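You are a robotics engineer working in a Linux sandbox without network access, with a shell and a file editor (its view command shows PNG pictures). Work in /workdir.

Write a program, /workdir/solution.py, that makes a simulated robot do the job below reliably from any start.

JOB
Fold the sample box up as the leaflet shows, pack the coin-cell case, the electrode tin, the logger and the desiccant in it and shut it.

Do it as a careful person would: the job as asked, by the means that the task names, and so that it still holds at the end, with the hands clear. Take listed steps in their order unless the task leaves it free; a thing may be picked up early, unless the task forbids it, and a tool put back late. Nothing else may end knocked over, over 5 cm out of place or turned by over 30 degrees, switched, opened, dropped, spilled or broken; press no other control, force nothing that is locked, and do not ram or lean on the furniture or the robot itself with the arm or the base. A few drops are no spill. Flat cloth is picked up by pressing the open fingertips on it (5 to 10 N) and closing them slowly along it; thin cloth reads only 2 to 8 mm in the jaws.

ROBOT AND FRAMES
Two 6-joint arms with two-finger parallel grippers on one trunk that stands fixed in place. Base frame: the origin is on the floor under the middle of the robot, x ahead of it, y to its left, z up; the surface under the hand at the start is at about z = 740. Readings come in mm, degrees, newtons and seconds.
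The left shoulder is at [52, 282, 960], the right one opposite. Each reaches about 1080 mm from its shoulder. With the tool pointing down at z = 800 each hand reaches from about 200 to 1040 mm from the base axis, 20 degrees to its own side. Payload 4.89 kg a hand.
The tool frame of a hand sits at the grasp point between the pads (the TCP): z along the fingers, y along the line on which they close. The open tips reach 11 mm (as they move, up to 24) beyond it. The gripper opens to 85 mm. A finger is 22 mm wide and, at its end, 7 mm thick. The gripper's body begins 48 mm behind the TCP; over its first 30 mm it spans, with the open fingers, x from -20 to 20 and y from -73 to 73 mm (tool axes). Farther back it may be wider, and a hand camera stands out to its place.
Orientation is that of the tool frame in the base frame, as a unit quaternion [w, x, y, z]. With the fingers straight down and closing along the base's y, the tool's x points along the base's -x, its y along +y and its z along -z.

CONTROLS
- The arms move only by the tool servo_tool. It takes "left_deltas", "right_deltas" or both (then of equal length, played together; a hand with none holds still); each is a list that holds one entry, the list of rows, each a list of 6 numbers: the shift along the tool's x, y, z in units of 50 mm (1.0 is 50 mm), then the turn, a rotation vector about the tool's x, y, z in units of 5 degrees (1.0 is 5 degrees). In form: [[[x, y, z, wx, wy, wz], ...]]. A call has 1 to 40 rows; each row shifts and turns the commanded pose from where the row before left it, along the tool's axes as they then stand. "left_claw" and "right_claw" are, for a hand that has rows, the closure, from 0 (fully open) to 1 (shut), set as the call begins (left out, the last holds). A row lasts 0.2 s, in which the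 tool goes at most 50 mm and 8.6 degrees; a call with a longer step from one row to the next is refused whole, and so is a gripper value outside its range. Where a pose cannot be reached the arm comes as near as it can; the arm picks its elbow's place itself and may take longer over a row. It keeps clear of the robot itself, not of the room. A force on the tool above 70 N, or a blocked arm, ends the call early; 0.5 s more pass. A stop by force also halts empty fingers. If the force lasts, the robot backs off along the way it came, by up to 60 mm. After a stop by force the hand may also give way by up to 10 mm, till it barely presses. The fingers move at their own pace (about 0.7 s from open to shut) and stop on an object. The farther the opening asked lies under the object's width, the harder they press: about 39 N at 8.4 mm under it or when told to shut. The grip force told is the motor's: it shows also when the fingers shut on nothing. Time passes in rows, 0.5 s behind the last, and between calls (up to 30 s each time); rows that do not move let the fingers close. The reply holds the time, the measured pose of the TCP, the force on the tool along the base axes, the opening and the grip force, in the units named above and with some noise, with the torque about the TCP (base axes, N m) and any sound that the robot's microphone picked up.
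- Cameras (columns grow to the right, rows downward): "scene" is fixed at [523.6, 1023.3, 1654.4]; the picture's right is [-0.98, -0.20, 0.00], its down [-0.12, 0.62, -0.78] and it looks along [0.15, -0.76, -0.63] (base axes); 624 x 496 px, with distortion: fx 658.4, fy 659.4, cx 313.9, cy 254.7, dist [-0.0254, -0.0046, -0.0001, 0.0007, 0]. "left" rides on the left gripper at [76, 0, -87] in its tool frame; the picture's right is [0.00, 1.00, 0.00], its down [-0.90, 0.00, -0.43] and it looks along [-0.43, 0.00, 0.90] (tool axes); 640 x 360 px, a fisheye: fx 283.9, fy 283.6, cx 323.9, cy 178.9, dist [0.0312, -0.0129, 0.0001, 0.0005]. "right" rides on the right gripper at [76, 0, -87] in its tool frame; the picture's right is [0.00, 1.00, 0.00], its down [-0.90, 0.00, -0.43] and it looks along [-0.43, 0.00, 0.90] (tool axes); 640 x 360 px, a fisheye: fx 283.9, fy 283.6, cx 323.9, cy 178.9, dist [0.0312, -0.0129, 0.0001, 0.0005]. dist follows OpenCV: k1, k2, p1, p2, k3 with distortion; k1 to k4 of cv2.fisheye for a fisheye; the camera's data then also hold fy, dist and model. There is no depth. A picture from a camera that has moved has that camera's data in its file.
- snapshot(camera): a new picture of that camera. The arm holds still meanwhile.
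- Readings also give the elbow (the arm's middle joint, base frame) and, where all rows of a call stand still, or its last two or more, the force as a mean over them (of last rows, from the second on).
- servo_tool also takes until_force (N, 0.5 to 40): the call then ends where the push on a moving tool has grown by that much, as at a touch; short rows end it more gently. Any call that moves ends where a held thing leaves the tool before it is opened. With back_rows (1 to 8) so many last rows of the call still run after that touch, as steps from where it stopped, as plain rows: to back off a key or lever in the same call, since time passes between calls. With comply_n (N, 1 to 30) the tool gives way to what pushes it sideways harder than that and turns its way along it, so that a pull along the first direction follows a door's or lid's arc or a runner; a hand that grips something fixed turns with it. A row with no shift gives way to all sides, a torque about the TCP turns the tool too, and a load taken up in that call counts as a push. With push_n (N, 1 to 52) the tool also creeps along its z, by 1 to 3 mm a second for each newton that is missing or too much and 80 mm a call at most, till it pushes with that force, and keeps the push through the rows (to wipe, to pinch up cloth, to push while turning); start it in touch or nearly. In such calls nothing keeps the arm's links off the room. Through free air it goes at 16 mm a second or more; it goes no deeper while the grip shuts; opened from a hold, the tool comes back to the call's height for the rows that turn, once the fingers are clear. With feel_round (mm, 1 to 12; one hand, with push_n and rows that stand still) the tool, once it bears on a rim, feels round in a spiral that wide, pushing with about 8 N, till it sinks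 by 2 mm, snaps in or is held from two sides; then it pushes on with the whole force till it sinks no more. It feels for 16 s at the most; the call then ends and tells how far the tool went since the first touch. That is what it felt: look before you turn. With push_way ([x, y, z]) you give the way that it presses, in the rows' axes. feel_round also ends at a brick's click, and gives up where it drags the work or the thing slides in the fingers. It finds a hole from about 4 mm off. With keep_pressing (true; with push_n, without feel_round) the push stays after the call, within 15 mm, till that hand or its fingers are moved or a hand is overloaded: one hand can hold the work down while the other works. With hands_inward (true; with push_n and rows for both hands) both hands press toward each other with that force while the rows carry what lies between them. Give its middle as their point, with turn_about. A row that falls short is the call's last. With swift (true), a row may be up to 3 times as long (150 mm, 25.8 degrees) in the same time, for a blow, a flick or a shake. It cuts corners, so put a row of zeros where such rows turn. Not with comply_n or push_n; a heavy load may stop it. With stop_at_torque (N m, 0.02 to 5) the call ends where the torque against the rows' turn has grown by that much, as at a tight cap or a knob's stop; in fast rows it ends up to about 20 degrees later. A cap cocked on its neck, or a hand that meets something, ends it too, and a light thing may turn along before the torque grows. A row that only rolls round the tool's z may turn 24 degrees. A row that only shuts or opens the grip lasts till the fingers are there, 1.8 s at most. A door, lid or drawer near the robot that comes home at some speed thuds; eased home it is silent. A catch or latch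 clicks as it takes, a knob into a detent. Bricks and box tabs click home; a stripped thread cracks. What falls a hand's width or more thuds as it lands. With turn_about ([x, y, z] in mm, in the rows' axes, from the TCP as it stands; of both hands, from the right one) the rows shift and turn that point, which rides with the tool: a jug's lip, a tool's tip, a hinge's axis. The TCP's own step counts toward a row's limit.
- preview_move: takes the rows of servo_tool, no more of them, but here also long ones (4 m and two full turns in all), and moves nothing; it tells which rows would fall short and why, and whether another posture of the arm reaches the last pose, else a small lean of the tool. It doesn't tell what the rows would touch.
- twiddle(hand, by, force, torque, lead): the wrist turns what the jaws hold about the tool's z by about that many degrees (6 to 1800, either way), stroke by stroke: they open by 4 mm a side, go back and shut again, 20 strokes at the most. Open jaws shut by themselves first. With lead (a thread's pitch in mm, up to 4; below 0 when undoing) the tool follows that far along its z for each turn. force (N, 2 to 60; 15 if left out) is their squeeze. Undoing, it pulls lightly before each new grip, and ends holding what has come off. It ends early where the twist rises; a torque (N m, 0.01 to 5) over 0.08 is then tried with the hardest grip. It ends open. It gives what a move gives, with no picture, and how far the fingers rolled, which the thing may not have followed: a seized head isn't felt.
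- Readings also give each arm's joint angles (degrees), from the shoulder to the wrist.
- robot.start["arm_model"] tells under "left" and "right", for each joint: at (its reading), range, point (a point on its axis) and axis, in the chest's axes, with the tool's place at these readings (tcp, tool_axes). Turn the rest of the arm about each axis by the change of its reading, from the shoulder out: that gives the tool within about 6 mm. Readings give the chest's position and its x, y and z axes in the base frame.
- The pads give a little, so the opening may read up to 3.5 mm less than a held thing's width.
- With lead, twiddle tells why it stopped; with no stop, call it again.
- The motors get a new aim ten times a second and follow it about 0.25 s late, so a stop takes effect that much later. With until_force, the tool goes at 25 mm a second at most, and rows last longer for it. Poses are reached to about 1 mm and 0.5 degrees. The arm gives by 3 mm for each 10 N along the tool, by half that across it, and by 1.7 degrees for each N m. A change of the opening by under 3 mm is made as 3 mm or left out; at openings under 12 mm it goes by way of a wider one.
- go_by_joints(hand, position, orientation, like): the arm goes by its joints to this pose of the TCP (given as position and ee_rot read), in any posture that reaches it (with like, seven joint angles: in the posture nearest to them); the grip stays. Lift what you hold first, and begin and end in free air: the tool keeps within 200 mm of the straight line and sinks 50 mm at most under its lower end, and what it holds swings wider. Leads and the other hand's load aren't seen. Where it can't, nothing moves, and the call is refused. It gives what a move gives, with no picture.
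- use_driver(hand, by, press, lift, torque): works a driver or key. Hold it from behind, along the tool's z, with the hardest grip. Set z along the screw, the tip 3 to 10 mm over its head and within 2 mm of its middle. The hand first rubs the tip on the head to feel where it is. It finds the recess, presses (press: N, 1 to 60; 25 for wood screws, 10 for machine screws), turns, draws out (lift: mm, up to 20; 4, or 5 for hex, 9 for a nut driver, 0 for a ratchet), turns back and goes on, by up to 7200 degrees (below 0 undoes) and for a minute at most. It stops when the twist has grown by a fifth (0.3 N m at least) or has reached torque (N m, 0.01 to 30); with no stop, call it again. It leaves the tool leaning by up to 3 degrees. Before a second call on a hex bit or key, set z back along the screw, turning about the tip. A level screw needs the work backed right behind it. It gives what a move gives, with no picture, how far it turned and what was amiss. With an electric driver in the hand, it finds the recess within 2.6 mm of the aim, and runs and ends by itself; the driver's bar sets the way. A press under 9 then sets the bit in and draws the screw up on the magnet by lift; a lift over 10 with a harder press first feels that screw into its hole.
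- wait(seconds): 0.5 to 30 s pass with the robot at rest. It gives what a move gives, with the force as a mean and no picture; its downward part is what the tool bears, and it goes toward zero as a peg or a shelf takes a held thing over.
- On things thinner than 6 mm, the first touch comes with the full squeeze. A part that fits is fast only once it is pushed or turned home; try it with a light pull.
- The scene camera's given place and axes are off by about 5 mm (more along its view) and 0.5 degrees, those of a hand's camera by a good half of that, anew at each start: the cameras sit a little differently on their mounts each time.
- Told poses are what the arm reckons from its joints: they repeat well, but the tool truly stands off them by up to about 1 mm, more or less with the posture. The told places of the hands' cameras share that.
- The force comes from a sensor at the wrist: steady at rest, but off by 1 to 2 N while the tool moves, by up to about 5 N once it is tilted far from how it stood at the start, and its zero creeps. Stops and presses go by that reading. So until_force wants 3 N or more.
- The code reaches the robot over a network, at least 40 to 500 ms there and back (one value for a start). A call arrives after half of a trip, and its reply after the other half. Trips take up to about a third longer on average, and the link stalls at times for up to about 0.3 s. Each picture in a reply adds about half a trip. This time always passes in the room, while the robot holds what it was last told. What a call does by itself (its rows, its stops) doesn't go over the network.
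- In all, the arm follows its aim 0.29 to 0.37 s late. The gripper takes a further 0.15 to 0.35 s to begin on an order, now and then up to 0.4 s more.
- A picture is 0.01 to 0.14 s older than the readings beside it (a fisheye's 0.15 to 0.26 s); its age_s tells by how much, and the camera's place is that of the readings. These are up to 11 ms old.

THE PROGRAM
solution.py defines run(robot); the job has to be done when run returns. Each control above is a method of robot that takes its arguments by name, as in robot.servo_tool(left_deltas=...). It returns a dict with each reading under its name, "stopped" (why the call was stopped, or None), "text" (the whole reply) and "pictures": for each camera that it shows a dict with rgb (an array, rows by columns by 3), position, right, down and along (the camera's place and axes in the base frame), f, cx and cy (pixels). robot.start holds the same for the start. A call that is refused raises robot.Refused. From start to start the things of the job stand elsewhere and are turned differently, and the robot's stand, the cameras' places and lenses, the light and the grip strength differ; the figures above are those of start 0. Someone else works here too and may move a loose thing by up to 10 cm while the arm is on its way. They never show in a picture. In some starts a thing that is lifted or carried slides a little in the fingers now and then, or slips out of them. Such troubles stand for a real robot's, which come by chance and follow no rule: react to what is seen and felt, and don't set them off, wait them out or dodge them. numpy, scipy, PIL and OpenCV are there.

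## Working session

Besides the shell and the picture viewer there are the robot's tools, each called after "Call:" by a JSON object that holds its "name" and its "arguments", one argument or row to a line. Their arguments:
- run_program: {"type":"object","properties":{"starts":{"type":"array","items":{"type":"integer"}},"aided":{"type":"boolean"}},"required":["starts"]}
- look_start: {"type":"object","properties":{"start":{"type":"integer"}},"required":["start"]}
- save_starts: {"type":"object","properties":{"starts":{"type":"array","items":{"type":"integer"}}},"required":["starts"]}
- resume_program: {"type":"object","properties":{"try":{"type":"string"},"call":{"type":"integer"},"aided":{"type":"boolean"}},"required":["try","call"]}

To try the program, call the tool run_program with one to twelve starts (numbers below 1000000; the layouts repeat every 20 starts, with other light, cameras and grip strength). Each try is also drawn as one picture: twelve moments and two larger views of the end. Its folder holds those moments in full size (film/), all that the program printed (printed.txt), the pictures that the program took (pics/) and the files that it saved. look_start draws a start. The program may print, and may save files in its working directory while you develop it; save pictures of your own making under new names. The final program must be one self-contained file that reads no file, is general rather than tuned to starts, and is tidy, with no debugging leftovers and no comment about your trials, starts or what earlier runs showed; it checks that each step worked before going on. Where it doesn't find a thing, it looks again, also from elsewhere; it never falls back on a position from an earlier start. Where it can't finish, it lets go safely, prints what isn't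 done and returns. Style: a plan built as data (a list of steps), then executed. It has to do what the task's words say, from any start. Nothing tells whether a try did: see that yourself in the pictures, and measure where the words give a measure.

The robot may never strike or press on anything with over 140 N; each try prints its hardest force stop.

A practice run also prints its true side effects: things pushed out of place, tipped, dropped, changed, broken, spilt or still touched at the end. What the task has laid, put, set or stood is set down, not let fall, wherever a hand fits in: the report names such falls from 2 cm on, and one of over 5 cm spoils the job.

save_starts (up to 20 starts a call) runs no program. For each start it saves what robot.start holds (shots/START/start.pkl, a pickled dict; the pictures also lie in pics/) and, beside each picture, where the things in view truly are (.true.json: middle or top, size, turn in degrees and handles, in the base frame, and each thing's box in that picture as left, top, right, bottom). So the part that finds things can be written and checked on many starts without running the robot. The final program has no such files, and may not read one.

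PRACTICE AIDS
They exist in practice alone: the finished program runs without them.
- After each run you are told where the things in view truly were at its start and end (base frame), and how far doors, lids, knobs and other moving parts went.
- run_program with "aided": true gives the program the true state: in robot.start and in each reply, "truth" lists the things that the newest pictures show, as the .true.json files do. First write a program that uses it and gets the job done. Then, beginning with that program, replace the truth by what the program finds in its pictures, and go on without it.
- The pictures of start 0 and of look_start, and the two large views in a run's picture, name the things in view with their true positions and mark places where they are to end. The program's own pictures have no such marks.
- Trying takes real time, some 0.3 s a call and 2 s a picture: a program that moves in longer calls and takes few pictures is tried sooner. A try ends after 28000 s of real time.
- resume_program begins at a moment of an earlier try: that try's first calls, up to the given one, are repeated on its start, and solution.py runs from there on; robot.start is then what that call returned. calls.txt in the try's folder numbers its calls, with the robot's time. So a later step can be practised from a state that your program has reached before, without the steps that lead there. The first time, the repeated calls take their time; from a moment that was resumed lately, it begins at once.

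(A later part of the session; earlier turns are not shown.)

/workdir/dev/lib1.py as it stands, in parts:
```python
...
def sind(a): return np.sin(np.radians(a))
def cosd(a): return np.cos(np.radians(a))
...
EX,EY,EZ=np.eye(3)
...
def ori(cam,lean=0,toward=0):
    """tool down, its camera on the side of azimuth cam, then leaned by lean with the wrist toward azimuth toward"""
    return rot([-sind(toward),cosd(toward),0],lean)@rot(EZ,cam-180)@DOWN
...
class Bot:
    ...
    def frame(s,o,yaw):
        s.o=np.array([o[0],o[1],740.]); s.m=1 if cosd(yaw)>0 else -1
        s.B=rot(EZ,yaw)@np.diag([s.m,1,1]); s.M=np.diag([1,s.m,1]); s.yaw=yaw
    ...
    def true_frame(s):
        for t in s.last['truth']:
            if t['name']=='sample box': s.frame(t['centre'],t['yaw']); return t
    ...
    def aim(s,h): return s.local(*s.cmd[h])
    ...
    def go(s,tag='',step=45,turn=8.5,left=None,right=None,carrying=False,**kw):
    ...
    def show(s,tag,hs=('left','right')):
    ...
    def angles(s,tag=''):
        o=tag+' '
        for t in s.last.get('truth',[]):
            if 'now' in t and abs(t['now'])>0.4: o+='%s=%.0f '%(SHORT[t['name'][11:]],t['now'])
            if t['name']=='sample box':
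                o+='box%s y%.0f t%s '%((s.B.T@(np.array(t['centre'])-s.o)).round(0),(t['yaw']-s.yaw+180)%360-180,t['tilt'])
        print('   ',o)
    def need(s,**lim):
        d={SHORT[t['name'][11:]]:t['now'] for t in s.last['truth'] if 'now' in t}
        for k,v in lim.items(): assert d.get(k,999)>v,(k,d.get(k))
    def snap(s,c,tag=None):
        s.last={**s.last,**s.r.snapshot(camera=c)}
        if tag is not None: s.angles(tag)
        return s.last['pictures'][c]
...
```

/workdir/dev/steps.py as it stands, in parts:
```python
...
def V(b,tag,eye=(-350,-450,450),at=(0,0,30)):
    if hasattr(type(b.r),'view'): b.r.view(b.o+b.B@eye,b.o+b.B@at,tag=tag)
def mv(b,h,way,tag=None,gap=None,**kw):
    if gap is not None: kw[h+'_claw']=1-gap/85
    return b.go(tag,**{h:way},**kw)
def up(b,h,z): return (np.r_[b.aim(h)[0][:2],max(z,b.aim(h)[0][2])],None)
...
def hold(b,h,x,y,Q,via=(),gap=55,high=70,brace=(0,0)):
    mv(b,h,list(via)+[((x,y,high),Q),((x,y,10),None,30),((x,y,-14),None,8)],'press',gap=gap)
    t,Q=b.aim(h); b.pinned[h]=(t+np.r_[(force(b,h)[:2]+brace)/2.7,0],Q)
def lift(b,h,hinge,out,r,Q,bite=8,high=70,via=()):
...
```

View /workdir/runs/025_start12/film.png

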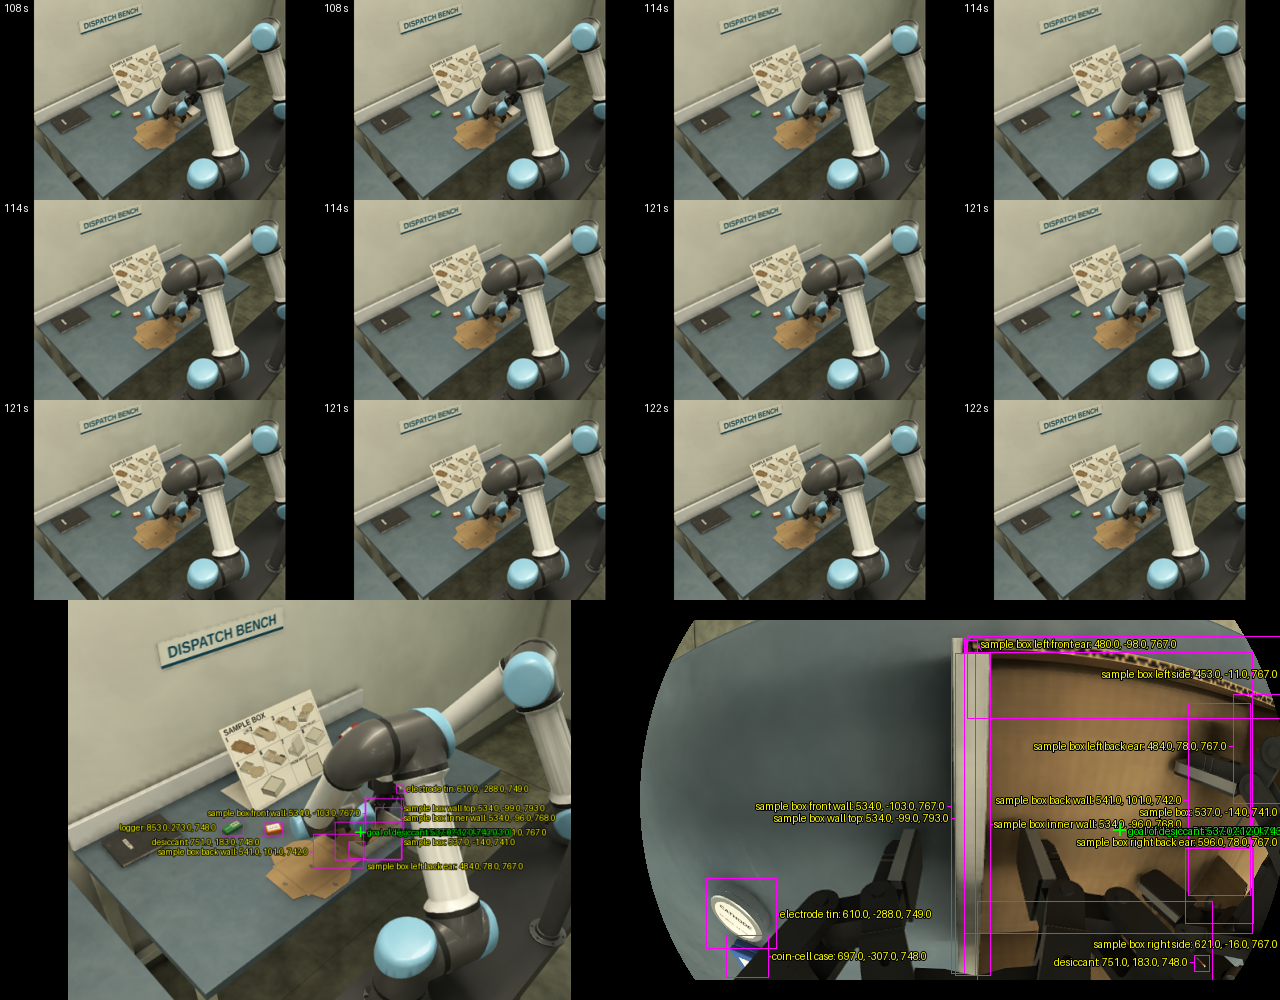

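View /workdir/pics/leaf.png

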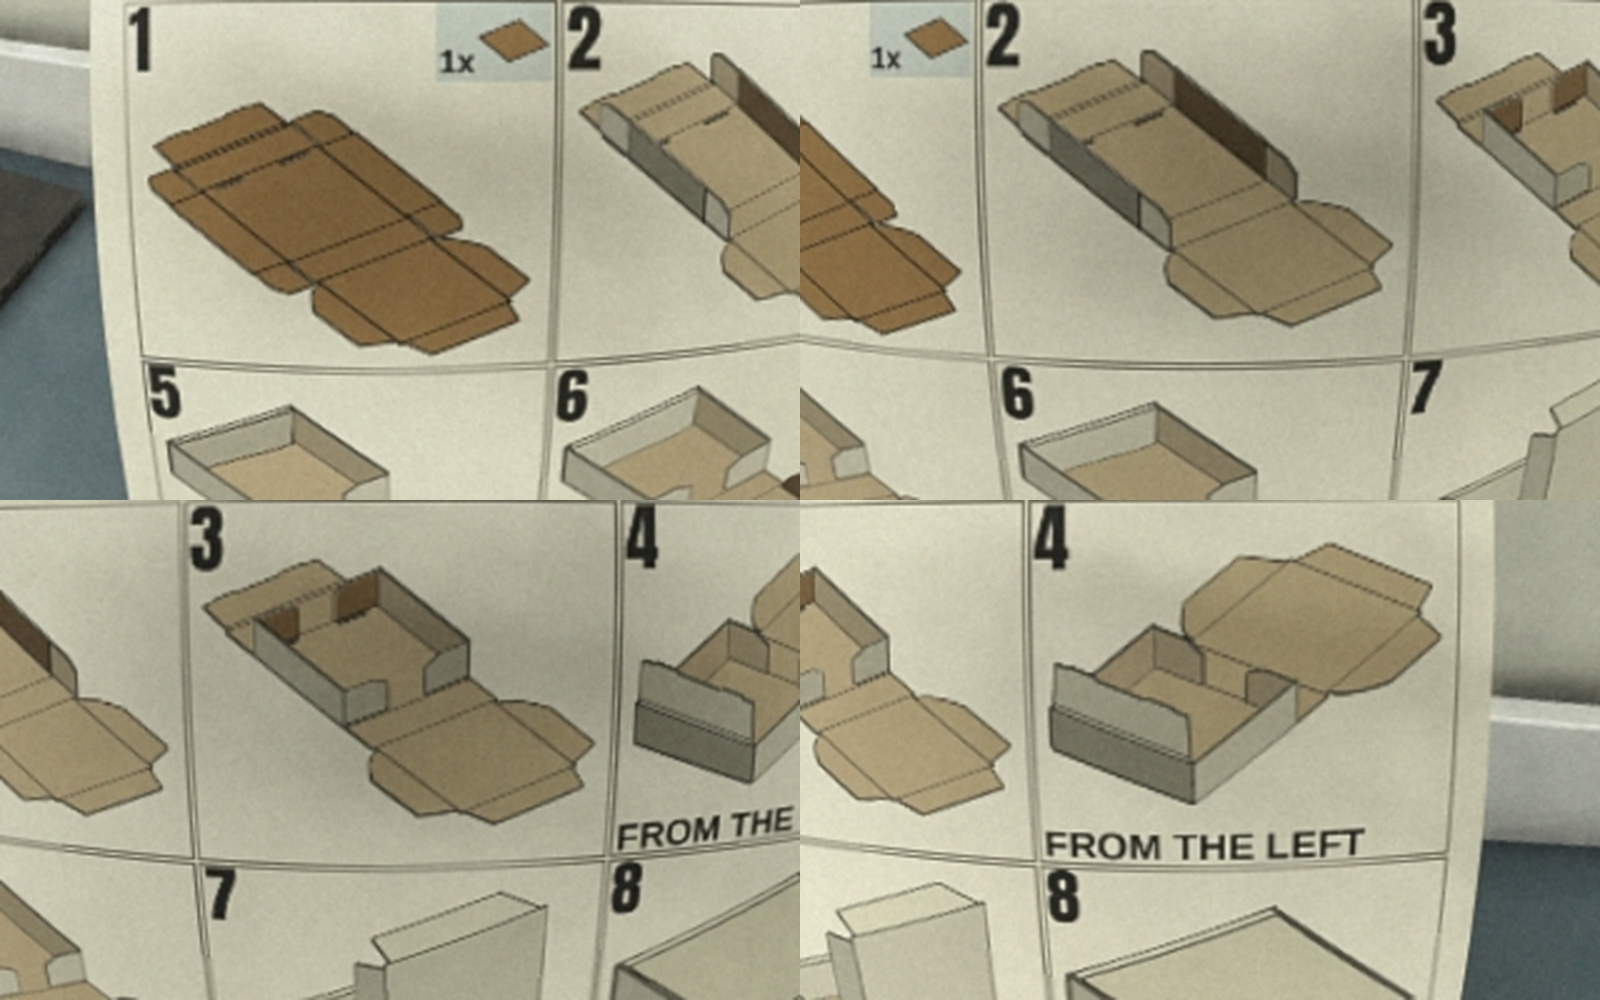

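```bash
cd /workdir; cat runs/025_start12/calls.txt | tail -15; cat dev/mock.py; cat dev/runmock.py
```

```text
34 106.5 s servo_tool
35 108.2 s servo_tool
36 110.0 s servo_tool
37 110.1 s snapshot
38 112.0 s servo_tool
39 112.1 s snapshot
40 114.3 s servo_tool
41 116.1 s servo_tool
42 117.2 s servo_tool
43 117.3 s snapshot
44 118.5 s servo_tool
45 119.7 s servo_tool
46 120.9 s servo_tool
47 121.0 s snapshot
48 122.4 s servo_tool
"""Own rough model of the blank and two floating grippers, for checking paths."""
import numpy as np, mujoco, cv2
from scipy.spatial.transform import Rotation as Rot
T=2.8
def mirror(p): return [(-x,y) for x,y in p]
def rect(x0,x1,y0,y1): return [(x0,y0),(x1,y0),(x1,y1),(x0,y1)]
ear=[(87.5,87.5),(133,87.5),(133,126),(123,144.5),(87.5,144.5)]
wing=[(81.5,148.5),(92,153),(104,164),(114,180),(121.5,194),(121.5,286),(81.5,302)]
PANELS={ # name: parent, pivot, axis, length, polygons
 'right side':(None,(84,0),(0,-1,0),172,[rect(85.5,135,-86,86)]),
 'left side':(None,(-84,0),(0,1,0),172,[rect(-135,-85.5,-86,86)]),
 'right back ear':('right side',(110,85.8),(1,0,0),46,[ear]),
 'left back ear':('left side',(-110,85.8),(1,0,0),46,[mirror(ear)]),
 'right front ear':('right side',(110,-85.8),(-1,0,0),46,[[(x,-y) for x,y in ear]]),
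 'left front ear':('left side',(-110,-85.8),(-1,0,0),46,[[(-x,-y) for x,y in ear]]),
 'front wall':(None,(0,-89),(-1,0,0),168,[rect(-84,84,-140,-89)]),
 'wall top':('front wall',(0,-140),(-1,0,0),162,[rect(-81,81,-146.7,-140)]),
 'inner wall':('wall top',(0,-146.7),(-1,0,0),162,[[(-81,-146.7),(81,-146.7),(78,-195),(-78,-195)]]),
 'back wall':(None,(0,89),(1,0,0),168,[rect(-84,84,89,140.3)]),
 'lid':('back wall',(0,140.3),(1,0,0),160,[rect(-80,80,140.3,308.2)]),
 'lid flap':('lid',(0,308.2),(1,0,0),148,[[(-74,309.5),(74,309.5),(63,351),(-63,351)]]),
 'right lid wing':('lid',(79.6,224),(0,-1,0),154,[wing]),
 'left lid wing':('lid',(-79.6,224),(0,1,0),154,[mirror(wing)]),
}
ITEMS={'coin-cell case':(75,51,17),'electrode tin':(53,53,18),'logger':(66,34,16),'desiccant':(50,36,17)}
def tipz(gap): return np.interp(gap,[0,15,30,42,55,70,85],[23.8,23.8,23.2,22,20,16.3,11])
def build(box,items,mu):
    meshes=[]
    def geoms(name,polys,piv):
        s=''
        for i,p in enumerate(polys):
            v=[((x-piv[0])/1e3,(y-piv[1])/1e3,z/1e3) for x,y in p for z in (-T/2,T/2)]
            n=name.replace(' ','_')+str(i)
            meshes.append('<mesh name="%s" vertex="%s"/>'%(n,' '.join('%g %g %g'%q for q in v)))
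            s+='<geom type="mesh" mesh="%s" density="190" friction="0.4" rgba=".8 .6 .35 1"/>'%n
        return s
    def kids(par,pp):
        s=''
        for n,(p,piv,ax,L,polys) in PANELS.items():
            if p==par:
                s+='<body name="%s" pos="%g %g 0"><joint name="%s" axis="%g %g %g" armature="3e-5" damping="0.003" stiffness="1" range="-100 178"/>'%(n,(piv[0]-pp[0])/1e3,(piv[1]-pp[1])/1e3,n,*ax)+geoms(n,polys,piv)+kids(n,piv)+'</body>'
        return s
    b='<body name="box" pos="%g %g %g" euler="0 0 %g"><freejoint/><inertial pos="0 0 0" mass="0.03" diaginertia="1e-4 1e-4 2e-4"/>'%(box[0]/1e3,box[1]/1e3,.74+T/2e3,box[2])+geoms('base',[rect(-84,84,-89,89)],(0,0))+kids(None,(0,0))+'</body>'
    for n,(x,y,a) in items.items():
        s=np.array(ITEMS[n])/2e3
        g='type="cylinder" size="%g %g"'%(s[0],s[2]) if 'tin' in n else 'type="box" size="%g %g %g"'%tuple(s)
        b+='<body name="%s" pos="%g %g %g" euler="0 0 %g"><freejoint/><geom %s mass="0.03" friction="0.4" rgba=".2 .7 .3 1"/></body>'%(n,x/1e3,y/1e3,.74+s[2],a,g)
    for h,col in (('left','.3 .3 .6 1'),('right','.6 .25 .25 1')):
        ct='contype="2" conaffinity="1" rgba="%s" mass="0"'%col
        b+='<body name="%s" gravcomp="1"><joint name="%s" type="free" stiffness="2700" damping="60"/><inertial pos="0 0 0" mass="1" diaginertia="1 1 1"/>'%(h,h)
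        for n,t,sz,ps in (('palm','box',(18,24,16),(0,0,-65)),('body','box',(19,42,12),(0,0,-84)),('cyl','cylinder',(39,70),(0,0,-168)),('block','box',(12,18,19),(-44,0,-101)),('cam','box',(17,20,16),(79,0,-98))):
            b+='<geom name="%s_%s" type="%s" size="%s" pos="%s" friction="0.5" %s/>'%(h,n,t,' '.join('%g'%(v/1e3) for v in sz),' '.join('%g'%(v/1e3) for v in ps),ct)
        for sg in (1,-1):
            f='%s%d'%(h,sg)
            b+='<body name="%s" gravcomp="1"><joint name="%s" type="slide" axis="0 %d 0" damping="60" range="0 0.0426"/><joint name="%sz" type="slide" axis="0 0 1" stiffness="40000" damping="100"/><inertial pos="0 0 0" mass="0.2" diaginertia="1e-4 1e-4 1e-4"/>'%(f,f,sg,f)
            for n,sz,ps,fr in (('pad',(11,3.5,18.75),(0,3.5,-18.75),mu),('back',(10,3,17),(0,10,-23),.5),('kn',(13,13,5),(0,18,-48),.5),('link',(17,5,28),(0,45,-70),.5),('in',(18,5,28),(0,10,-75),.5)):
                b+='<geom name="%s_%s" type="box" size="%s" pos="%g %g %g" friction="%g" %s/>'%(f,n,' '.join('%g'%(v/1e3) for v in sz),ps[0]/1e3,sg*ps[1]/1e3,ps[2]/1e3,fr,ct)
            b+='</body>'
        b+='</body>'
    eq=''.join('<joint joint1="%s1" joint2="%s-1" solref="0.004 1"/>'%(h,h) for h in ('left','right'))
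    act=''.join('<position joint="%s%d" kp="9000" forcerange="-39 39"/>'%(h,s) for h in ('left','right') for s in (1,-1))
    ex='<exclude body1="front wall" body2="inner wall"/>'+''.join('<exclude body1="box" body2="%s"/>'%n for n in ())
    return '''<mujoco><option timestep="0.002" integrator="implicitfast" cone="elliptic" impratio="20" noslip_iterations="3"><flag midphase="disable"/></option>
<default><geom solref="0.004 1" solimp="0.97 0.995 0.001"/></default><asset>%s</asset>
<worldbody><geom name="table" type="plane" size="2 2 .1" pos="0 0 .74" friction="0.4" rgba=".4 .5 .6 1"/>%s</worldbody><equality>%s</equality><actuator>%s</actuator><contact>%s</contact></mujoco>'''%(''.join(meshes),b,eq,act,ex)
DOWN=np.array([[-1.,0,0],[0,1,0],[0,0,-1]])
class Refused(Exception): pass
class Robot:
    Refused=Refused
    def __init__(s,box=(535,-12,-0.5),items={},mu=0.55,fset=0.65,T0=1.25):
        s.m=m=mujoco.MjModel.from_xml_string(build(box,items,mu)); s.d=d=mujoco.MjData(m)
        s.ga={h:m.joint(h+'1').qposadr[0] for h in ('left','right')}; s.drawn={}; s.items=items; m.geom_sameframe[:]=0; s.fset=fset
        s.names=list(PANELS); s.jid=np.array([m.joint(n).id for n in s.names]); s.qa=m.jnt_qposadr[s.jid]
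        s.Ty=np.array([PANELS[n][3] for n in s.names])*T0*1e-3
        s.mx=np.zeros(len(s.names)); s.rest=np.zeros(len(s.names)); s.latched=False
        s.cmd={'left':(np.array([600.,250,1000]),DOWN),'right':(np.array([600.,-250,1000]),DOWN)}
        s.gap={'left':85.,'right':85.}; s.want=dict(s.gap); s.hits={}; s.frames=[]; s.calls=0
        for h in s.cmd:
            s.aim(h,*s.cmd[h]); a=m.joint(h).qposadr[0]; d.qpos[a:a+7]=m.qpos_spring[a:a+7]
            for sg in (1,-1): d.joint('%s%d'%(h,sg)).qpos=0.0425; d.joint('%s%dz'%(h,sg)).qpos=0.011
        s.hand={h:{g for g in range(m.ngeom) if (m.geom(g).name or '').startswith(h)} for h in s.cmd}
        s.tick(); s.start=s.reply(None)
    def aim(s,h,p,R):
        a=s.m.joint(h).qposadr[0]; q=Rot.from_matrix(R).as_quat(); s.m.qpos_spring[a:a+7]=np.r_[p/1e3,q[3],q[:3]]
    def tick(s,dt=0.01):
        m,d=s.m,s.d
        th=np.degrees(d.qpos[s.qa]); s.mx=np.maximum(s.mx,th)
        s.rest=np.maximum(s.rest,(s.fset-0.11)*np.maximum(s.mx-11,0))
        s.rest+=np.maximum(s.fset*(th-11)-s.rest,0)*dt/3
        m.jnt_stiffness[s.jid]=s.Ty/np.radians(np.maximum(s.mx-s.rest,10)); m.qpos_spring[s.qa]=np.radians(s.rest)
        i=s.names.index('front wall')
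        if not s.latched and th[i]>86 and th[i+1]+th[i+2]>176: s.latched=True; s.sound=True
        if s.latched: m.jnt_stiffness[s.jid[i:i+3]]=20; m.qpos_spring[s.qa[i:i+3]]=np.pi/2
        for k,h in enumerate(('left','right')):
            s.gap[h]+=np.clip(s.want[h]-s.gap[h],-120*dt,120*dt); d.ctrl[2*k:2*k+2]=s.gap[h]/2e3
            g=d.qpos[s.ga[h]]*2e3
            if abs(g-s.drawn.get(h,-9))<0.3: continue
            s.drawn[h]=g
            for sg in (1,-1):
                f='%s%d'%(h,sg); m.qpos_spring[m.joint(f+'z').qposadr[0]]=tipz(g)/1e3
                for n,a,b in (('link',(24,-50),(np.interp(g,[0,42,85],[56,62,63])-g/2,np.interp(g,[0,42,85],[-63,-75,-87])-tipz(g))),('in',(7,-47),(13-g/2,-80-tipz(g)))):
                    a,b=np.array(a,float),np.array(b,float); G=m.geom(f+'_'+n); c=(a+b)/2e3
                    G.pos[1:]=sg*c[0],c[1]; an=np.arctan2(b[0]-a[0],a[1]-b[1])*sg; G.quat[:]=np.cos(an/2),np.sin(an/2),0,0; G.size[2]=np.linalg.norm(b-a)/2e3
        held=max(s.force(h)[2] for h in s.cmd)>12
        m.dof_armature[[0,1,5]]=(300,300,3) if held else 0
        if held: d.qvel[[0,1,5]]*=0.5
        mujoco.mj_step(m,d,int(round(dt*500)))
    def force(s,h):
        a=s.m.joint(h).qposadr[0]; v=s.m.joint(h).dofadr[0]
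        return s.d.qfrc_constraint[v:v+3].copy()
    def note(s):
        f=np.zeros(6); G=s.d.contact.geom
        for i in np.nonzero((s.m.geom_contype[G]==2).any(1))[0]:
            c=s.d.contact[int(i)]; i=int(i)
            for a,b in ((c.geom1,c.geom2),(c.geom2,c.geom1)):
                n=s.m.geom(a).name
                if n.startswith(('left','right')):
                    mujoco.mj_contactForce(s.m,s.d,i,f)
                    k=n[0]+':'+n.split('_')[1]+'>'+(s.m.body(s.m.geom_bodyid[b]).name.replace('world','table'))
                    if f[0]>0.3: s.hits[k]=max(s.hits.get(k,0),f[0])
    def reply(s,stopped):
        d=s.d; r={'stopped':stopped,'time':round(d.time,1),'pictures':{}}
        for h in s.cmd:
            r[h+'_position']=list(d.body(h).xpos*1e3); r[h+'_ee_rot']=list(d.body(h).xquat); r[h+'_contact_force']=list(s.force(h)); r[h+'_finger_gap']=d.joint(h+'1').qpos[0]*2e3
            r[h+'_grip_force']=abs(d.actuator_force[0 if h=='left' else 2]); r[h+'_torque']=[0,0,0]
        def yaw(b): R=b.xmat.reshape(3,3); return np.degrees(np.arctan2(R[1,0],R[0,0]))
        b=d.body('box'); r['truth']=[{'name':'sample box','centre':list(b.xpos*1e3),'yaw':yaw(b),'tilt':round(np.degrees(np.arccos(min(1,b.xmat[8]))))}]
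        r['truth']+=[{'name':'sample box '+n,'now':np.degrees(d.qpos[a])} for n,a in zip(s.names,s.qa)]
        r['truth']+=[{'name':n,'centre':list(d.body(n).xpos*1e3),'yaw':yaw(d.body(n))} for n in s.items]
        r['text']='time\n'+' '.join('%s:%.0f'%kv for kv in s.hits.items() if ':pad>' not in kv[0] and ':back>' not in kv[0] or kv[1]>25); s.hits={}
        if getattr(s,'sound',0): r['text']+=' sound: click'; s.sound=False
        s.calls+=1
        return r
    def idle(s,t):
        for i in range(int(t*100)):
            s.tick()
            if i%10==0: s.note()
    def wait(s,seconds): s.idle(seconds); return s.reply(None)
    def snapshot(s,camera): s.idle(.1); r=s.reply(None); r['pictures'][camera]=None; return r
    def servo_tool(s,left_deltas=None,right_deltas=None,left_claw=None,right_claw=None,until_force=None,**kw):
        rows={h:v[0] for h,v in (('left',left_deltas),('right',right_deltas)) if v}
        for h,c in (('left',left_claw),('right',right_claw)):
            if c is not None: s.want[h]=85*(1-c) if c<1 else -9
        f0={h:s.force(h) for h in rows}; stop=None
        for i in range(len(next(iter(rows.values())))):
            n=20; st={h:s.cmd[h] for h in rows}
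            for h in rows:
                r=np.array(rows[h][i]); assert np.linalg.norm(r[:3])<=1.0001 and np.linalg.norm(r[3:])*5<=8.61 or np.linalg.norm(r[3:5])<1e-6 and abs(r[5])*5<=24 and np.linalg.norm(r[:3])<1e-6,r
                if until_force: n=max(n,int(np.linalg.norm(r[:3])*200))
            for k in range(1,n+1):
                for h in rows:
                    r=np.array(rows[h][i])*k/n; p,R=st[h]
                    s.cmd[h]=(p+R@r[:3]*50,R@Rot.from_rotvec(np.radians(r[3:]*5)).as_matrix()); s.aim(h,*s.cmd[h])
                s.tick()
                if k%5==0: s.note()
                for h in rows:
                    if until_force and np.any(rows[h][i]) and np.linalg.norm(s.force(h)-f0[h])>until_force: stop='stopped: the force on the tool changed by as much as was asked'
                    elif np.linalg.norm(s.force(h))>70 and k%5==0: stop='stopped: FORCE'
                    if stop: s.cmd[h]=(s.d.body(h).xpos*1e3,s.cmd[h][1]); s.aim(h,*s.cmd[h]); break
                if stop: break
            if stop: break
        s.idle(0.9)
        return s.reply(stop)
    def view(s,eye,at,W=400,H=320,f=None,tag=''):
        eye,at=np.array(eye,float),np.array(at,float); z=at-eye; f=f or np.linalg.norm(z)*W/420; z/=np.linalg.norm(z); x=np.cross(z,[0,0,1]); x/=np.linalg.norm(x); y=np.cross(z,x)
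        C=np.array([x,y,z]); zb=np.zeros((H,W)); gid=np.zeros((H,W),int); im=np.zeros((H,W,3))+[.4,.5,.6]; m,d=s.m,s.d
        u,v=np.meshgrid((np.arange(W)-W/2)/f,(np.arange(H)-H/2)/f)
        from scipy.spatial import ConvexHull
        for g in range(1,m.ngeom):
            t=m.geom_type[g]; sz=m.geom_size[g]
            if t==6: V=np.array([[a,b,c] for a in (-1,1) for b in (-1,1) for c in (-1,1)])*sz
            elif t==5: V=np.array([[sz[0]*np.cos(a),sz[0]*np.sin(a),c*sz[1]] for a in np.arange(12)*np.pi/6 for c in (-1,1)])
            else: k=m.geom_dataid[g]; V=m.mesh_vert[m.mesh_vertadr[k]:][:m.mesh_vertnum[k]].astype(float)
            P=((V@d.geom_xmat[g].reshape(3,3).T+d.geom_xpos[g])*1e3-eye)@C.T
            if P[:,2].min()<20: continue
            hull=ConvexHull(P); uv=np.round((P[:,:2]/P[:,2:]*f+[W/2,H/2])*16).astype(np.int32)
            for tri,e in zip(hull.simplices,hull.equations):
                if e[3]<=0: continue
                mk=np.zeros((H,W),np.uint8); cv2.fillConvexPoly(mk,uv[tri],1,8,4); i=np.nonzero(mk)
                iz=np.minimum(-(e[0]*u[i]+e[1]*v[i]+e[2])/e[3],1/P[tri,2].min()); ok=iz>zb[i]; i=(i[0][ok],i[1][ok])
                zb[i]=iz[ok]; gid[i]=g; im[i]=m.geom_rgba[g][:3]*(0.5+0.5*abs((C.T@e[:3])@np.array([.3,.45,.84])))
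        im[1:][gid[1:]!=gid[:-1]]*=.5; im[:,1:][gid[:,1:]!=gid[:,:-1]]*=.5
        im=(im*255).astype(np.uint8); cv2.putText(im,tag,(4,14),0,.45,(255,255,0),1); s.frames.append(im)
    def sheet(s,path,n=4):
        fr=s.frames+[s.frames[0]*0]*(-len(s.frames)%n)
        cv2.imwrite(path,np.vstack([np.hstack(fr[i:i+n]) for i in range(0,len(fr),n)])[...,::-1])
import sys,time,mock
src=''.join(open(f).read() for f in sys.argv[1:])
g={}; exec(compile(src,'sol','exec'),g)
t=time.time(); r=mock.Robot(**g.get('MOCK',{}))
try: g['run'](r)
finally:
    print('sim',round(r.d.time,1),'calls',r.calls,'real',round(time.time()-t,1))
    if r.frames: r.sheet('../pics/mock.png')
```

View /workdir/pics/leaf0.png

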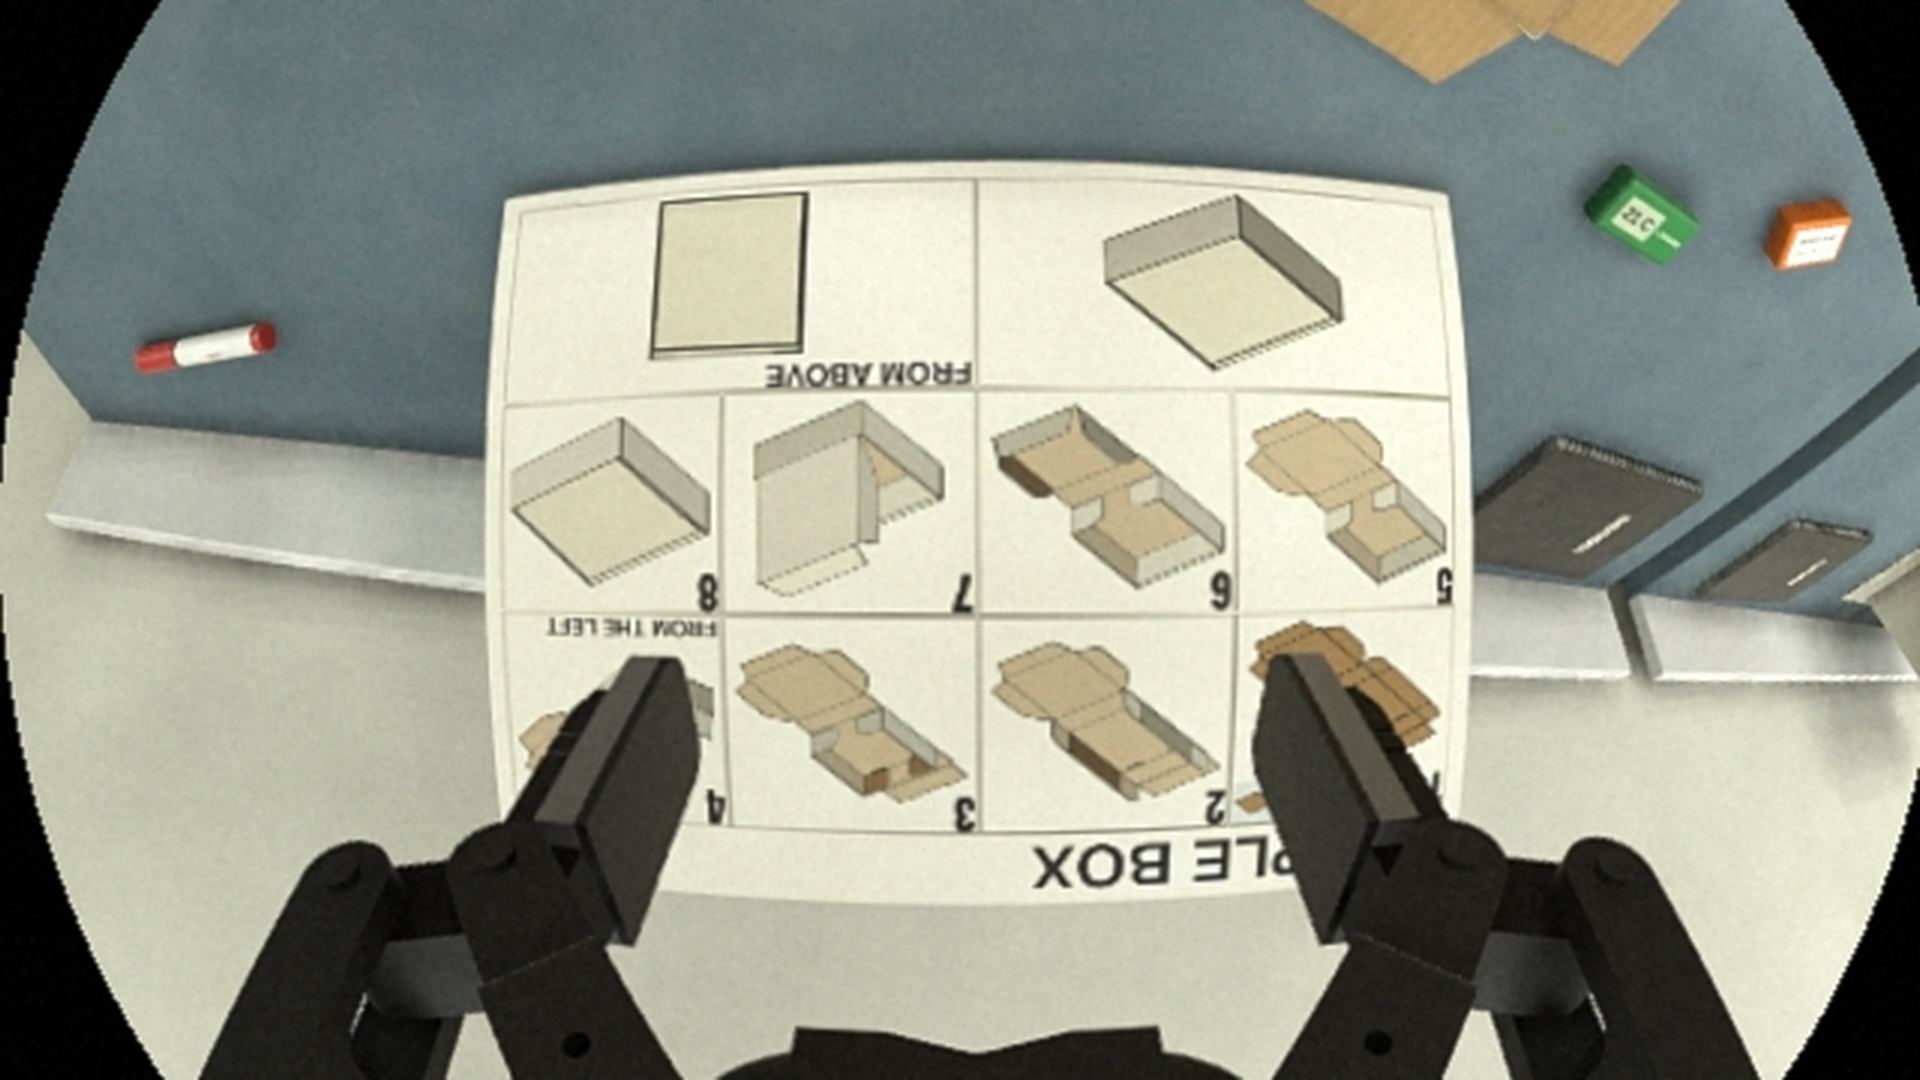

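View /workdir/pics/blank0.png

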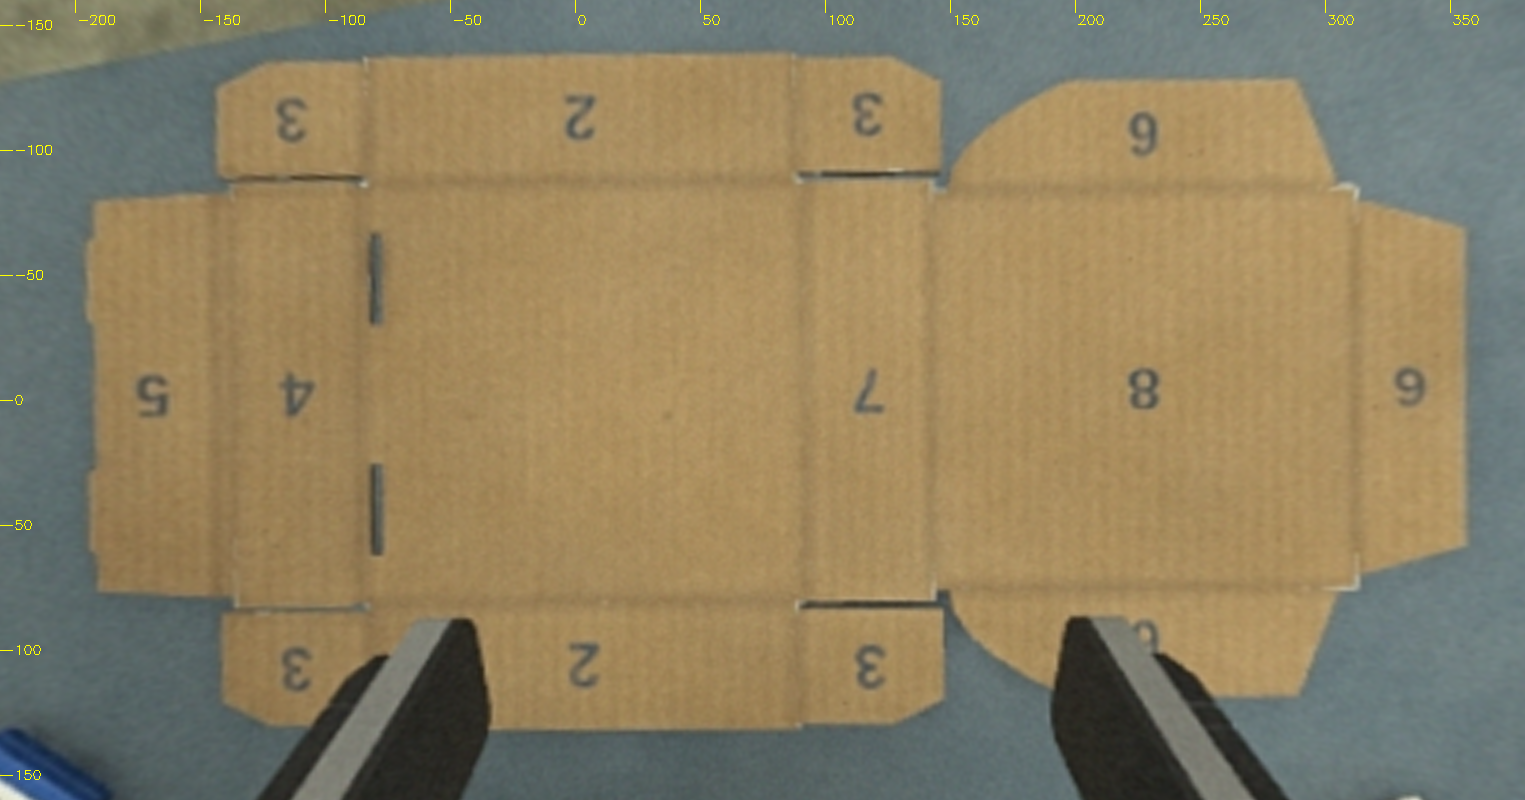

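```bash
cd /workdir/dev; python3 - <<'E'
s=open('mock.py').read()
s=s.replace("mu=0.55,fset=0.65,T0=1.25):","mu=0.55,fset=0.65,T0=1.25,pre={}):")
s=s.replace("        s.hand={h:","        for n,(a,mx) in pre.items():\n            i=s.names.index(n); d.qpos[s.qa[i]]=np.radians(a); s.rest[i]=a; s.mx[i]=mx\n        s.hand={h:")
open('mock.py','w').write(s)
E
cat > steps2.py <<'E'
def overfold(b,h,hinge,out,r,Q,way,target,dwell,slide=0):
    hinge=np.array([*hinge,0.]); out=np.array([*out,0.])
    P=lambda a,k=r-9:(hinge+EY*slide+out*(k*cosd(a)+1.4*sind(a)+11)+EZ*(1.4+k*sind(a)-1.4*cosd(a)),Q)
    mv(b,h,way+[P(115,r-13)+(12,)],'115'); b.angles()
    mv(b,h,[P(130),P(142),P(153),P(163),P(target)],'over',gap=0); b.angles()
    mv(b,h,[P(target)]*dwell,'over'); b.angles(); V(b,'over',at=hinge)
    mv(b,h,[P(150),P(125),(hinge+EY*slide+out*31+EZ*(r-1),Q),(hinge+EY*slide+out*36+EZ*90,Q)],gap=12); b.angles()
def wing(b,s):
    if s>0: hold(b,F,-18*s,212,ori(-90,21,-90),via=[up(b,F,100),((0,150,110),ori(-90,21,-90))],gap=52,brace=(8*s,0))
    else: hold(b,F,-18*s,212,ori(-90,21,-90),via=[up(b,F,10)+(12,),up(b,F,25)],high=25,gap=56,brace=(8*s,0))
    Q=ori(180)
    pose,way=lift(b,B,(79.6*s,255),(s,0),42,Q,high=90)
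    overfold(b,B,(79.6*s,255),(s,0),42,Q,way+[(pose(10,26)[0]+EY*8,Q,12)],168,18,13)
def flap(b):
    Q=ori(90)
    pose,way=lift(b,B,(0,308.2),(0,1),43,Q,high=90)
    overfold(b,B,(0,308.2),(0,1),43,Q,way+[(pose(10,26)[0],Q,12)],180,28)
def backwall(b):
    hold(b,F,0,-20,ori(-90,20,-90),via=[up(b,F,10)+(12,),up(b,F,100)],high=100,gap=60)
    Q=ori(90)
    pose,way=lift(b,B,(0,89),(0,1),220.6,Q,bite=4,high=90)
    q=216.6; r=220.6
    way=way[:3]+[pose((q+k)*cosd(a),r*sind(a)-7-d,-1,-3*f,8*f) for a,k,f,d in ((5,0,1,0),(10,0,1,0),(16,0,1,0),(22,0,.5,0),(29,0,0,2),(36,0,0,5))]
    mv(b,B,way,'36'); b.angles(); V(b,'36',(-600,150,300),(0,120,80))
    way=[pose(r*cosd(a),r*sind(a)-22) for a in (45,55,65,75,85,92,97)]
    mv(b,B,way+way[-1:]*5,'up'); b.angles(); V(b,'up',(-600,150,300),(0,120,80))
    mv(b,B,[pose(r*cosd(a),r*sind(a)-22) for a in (85,70,55,45)]+[pose(200,150),pose(200,260)],'away'); b.angles(); V(b,'away',(-600,150,300),(0,120,80))
def close(b):
    E=((-600,-100,300),(0,50,80))
    Q=ori(-90,25,-90)
    mv(b,F,[up(b,F,10)+(12,),up(b,F,90),((0,-98,90),Q),((0,-98,62),Q),((0,-98,46),Q,5)],'hold',gap=50); b.pinned[F]=b.aim(F); V(b,'hold',*E)
    Q=ori(90); r=220.6
    P=lambda u,z:((0,89+u+11,z),Q)
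    mv(b,B,[P(215,260),P(215,100)]+[P(r*cosd(a),r*sind(a)-22) for a in (35,45,55,65,75,85,90)],'up',gap=30); b.angles(); V(b,'up',*E)
    L=lambda a,k=140:P(-k*sind(a)+1.4*cosd(a),52.7+k*cosd(a)+1.4*sind(a))
    for aa in ((10,20,30,40,50),(58,65),(70,74),(78,),(82,),(86,),(90,),(92,)):
        mv(b,B,[L(a,np.interp(a,[0,60,75,90],[146,135,120,120])) for a in aa],'lid %d'%aa[-1]); b.angles(); V(b,'lid',*E)
    mv(b,B,[up(b,B,150)]); mv(b,F,[up(b,F,150)]); b.angles(); V(b,'end',*E)
E
cat > t8.py <<'E'
MOCK=dict(pre={'right side':(90,158),'left side':(90,158),'right front ear':(89,154),'left front ear':(89,154),'right back ear':(76,140),'left back ear':(80,148),'front wall':(90,90),'wall top':(90,90),'inner wall':(90,90)})
def run(robot):
    b=Bot(robot); b.frame([535.34,-11.9],-0.487); b.snap('right'); b.true_frame(); b.angles(); b.show('start')
    b.go(left=[up(b,B,10)+(12,),up(b,B,120),((120,330,150),ori(180))],right=[up(b,F,100)])
    wing(b,1); b.need(RW=70); wing(b,-1); b.need(LW=70); flap(b); b.need(FL=70)
    backwall(b); b.need(BW=25)
    close(b)
E
python3 runmock.py lib1.py steps.py steps2.py t8.py
```

```text
     box[0. 0. 1.] y0 t0 RS=90 LS=90 RBE=76 LBE=80 RFE=90 LFE=90 FW=90 WT=90 IW=90 
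start |l [ 62.7 262.6 236.2] F[0. 0. 0.] |r [  67.1 -237.4  236.2] F[0. 0. 0.]  
 |l [120. 330. 150.] F[0. 0. 0.] |r [  67.1 -237.4  236.2] F[0. 0. 0.]  
press |r [-18.  212.2   2.9] e[ 0.   0.2 16.9] a0.0 F[ 0.   0.4 45.6]  
bite |l [134.  256.2  -0.7] e[7.5 0.1 2.3] a0.0 F[20.3  0.3  5.2]  
   edge -0.5
115 |l [ 81.9 267.4  28.9] e[ 2.3 -0.6  0.6] a0.0 F[ 6.2 -1.5  1.6]  
     box[1. 0. 1.] y0 t0 RS=90 LS=90 RBE=76 LBE=80 RFE=90 LFE=90 FW=90 WT=90 IW=90 RW=110 LW=1 
over |l [ 59.4 268.   11.6] e[ 0.8 -0.   2. ] a0.0 F[ 0.9 -0.5  5.8]  
     box[1. 0. 1.] y0 t0 RS=90 LS=90 RBE=76 LBE=80 RFE=90 LFE=90 FW=90 WT=90 IW=90 RW=164 LW=1 
over |l [ 59.5 268.   11.6] e[ 0.9 -0.   2. ] a0.0 F[2.7 0.  5.2]  
     box[ 1. -0.  1.] y0 t0 RS=90 LS=90 RBE=76 LBE=80 RFE=90 LFE=90 FW=90 WT=90 IW=90 RW=164 LW=1 
     box[ 1. -0.  1.] y0 t0 RS=90 LS=90 RBE=76 LBE=80 RFE=90 LFE=90 FW=90 WT=90 IW=90 RW=97 LW=1 
press |r [ 18.  212.2   2.2] e[ 0.   0.2 16.2] a0.0 F[ 0.   0.5 43.9]  
bite |l [-133.3  253.9   -0.7] e[-6.8 -0.1  2.3] a0.0 F[-18.3  -0.2   5.2]  
   edge -1.2
115 |l [-82.  267.5  28.6] e[-2.4 -0.5  0.3] a0.0 F[-7.  -2.1 -0.4]  
     box[-0.  0.  1.] y0 t0 RS=90 LS=90 RBE=76 LBE=80 RFE=90 LFE=90 FW=90 WT=90 IW=90 RW=97 LW=110 
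over |l [-59.4 268.1  11.6] e[-0.7  0.1  2. ] a0.0 F[-2.1  0.2  5.4]  
     box[-0.  0.  1.] y0 t0 RS=90 LS=90 RBE=76 LBE=80 RFE=90 LFE=90 FW=90 WT=90 IW=90 RW=97 LW=164 
over |l [-59.3 268.1  11.6] e[-0.7  0.1  2. ] a0.0 F[-1.4  0.4  5.7]  
     box[-0.  0.  1.] y0 t0 RS=90 LS=90 RBE=76 LBE=80 RFE=90 LFE=90 FW=90 WT=90 IW=90 RW=97 LW=164 
     box[0. 0. 1.] y0 t0 RS=90 LS=90 RBE=76 LBE=80 RFE=90 LFE=90 FW=90 WT=90 IW=90 RW=97 LW=97 
bite |l [ -1.3 363.2  -0.7] e[-0.2  7.2  2.3] a0.0 F[-0.7 19.3  8.6]  
   edge -0.8
115 |l [ -0.1 310.1  29.2] e[-0.1  2.3  0. ] a0.0 F[-2.3  5.9  1.4]  r:pad>lid:32
     box[-0. -0.  1.] y0 t0 RS=90 LS=90 RBE=76 LBE=80 RFE=90 LFE=90 FW=90 WT=90 IW=90 FL=110 RW=97 LW=97 
over |l [ -0.4 284.7   5.1] e[-0.4 -0.5  2.3] a0.0 F[-4.7 -3.6 13.4]  r:pad>lid:31
     box[-1. -3.  2.] y-0 t1 RS=90 LS=90 RBE=76 LBE=80 RFE=90 LFE=90 FW=90 WT=90 IW=90 FL=173 RW=97 LW=97 
over |l [ -0.4 284.7   5.4] e[-0.4 -0.5  2.6] a0.0 F[-2.  -2.5  7.4]  r:pad>lid:39 r:kn>right lid wing:8
     box[-4. -6.  2.] y-0 t1 RS=90 LS=90 RBE=76 LBE=80 RFE=90 LFE=90 FW=90 WT=90 IW=90 FL=174 RW=95 LW=97 
     box[-5. -8.  1.] y-1 t0 RS=90 LS=90 RBE=76 LBE=80 RFE=90 LFE=90 FW=90 WT=90 IW=90 FL=104 RW=93 LW=97 
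press |r [ -0.  -19.8   1.3] e[-0.   0.2 15.3] a0.0 F[-0.   0.4 41.2]  r:kn>right lid wing:1
bite |l [ -1.  319.   -0.7] e[-0.   0.6  2.3] a0.0 F[-0.   1.5  7.9]  
more |l [ -1.  315.1  -0.7] e[-0.   0.6  2.3] a0.0 F[-0.   1.6  6.8]  
more |l [ -1.1 312.9  -0.7] e[-0.   2.4  2.3] a0.0 F[-0.   6.6  6.3]  
   edge -9.6
36 |l [ -0.4 276.2 117.9] F[-1.2  2.5  0.5]  
     box[-4.  0.  1.] y-1 t0 RS=90 LS=90 RBE=76 LBE=80 RFE=90 LFE=90 FW=90 WT=90 IW=90 BW=10 LID=32 FL=105 RW=97 LW=97 
up |l [  0.   73.1 197. ] F[0. 0. 0.]  
     box[-4.  0.  1.] y-1 t0 RS=90 LS=90 RBE=76 LBE=80 RFE=90 LFE=90 FW=90 WT=90 IW=90 LID=23 FL=105 RW=97 LW=97 
away |l [  0. 300. 260.] F[0. 0. 0.]  
     box[-4.  0.  1.] y-1 t0 RS=90 LS=90 RBE=76 LBE=80 RFE=90 LFE=90 FW=90 WT=90 IW=90 LID=23 FL=105 RW=97 LW=97 
sim 74.0 calls 27 real 11.9Traceback (most recent call last):
  File "/workdir/dev/runmock.py", line 5, in <module>
    try: g['run'](r)
         ~~~~~~~~^^^
  File "sol", line 211, in run
  File "sol", line 99, in need
AssertionError: ('BW', np.float64(0.021530453020916187))
```

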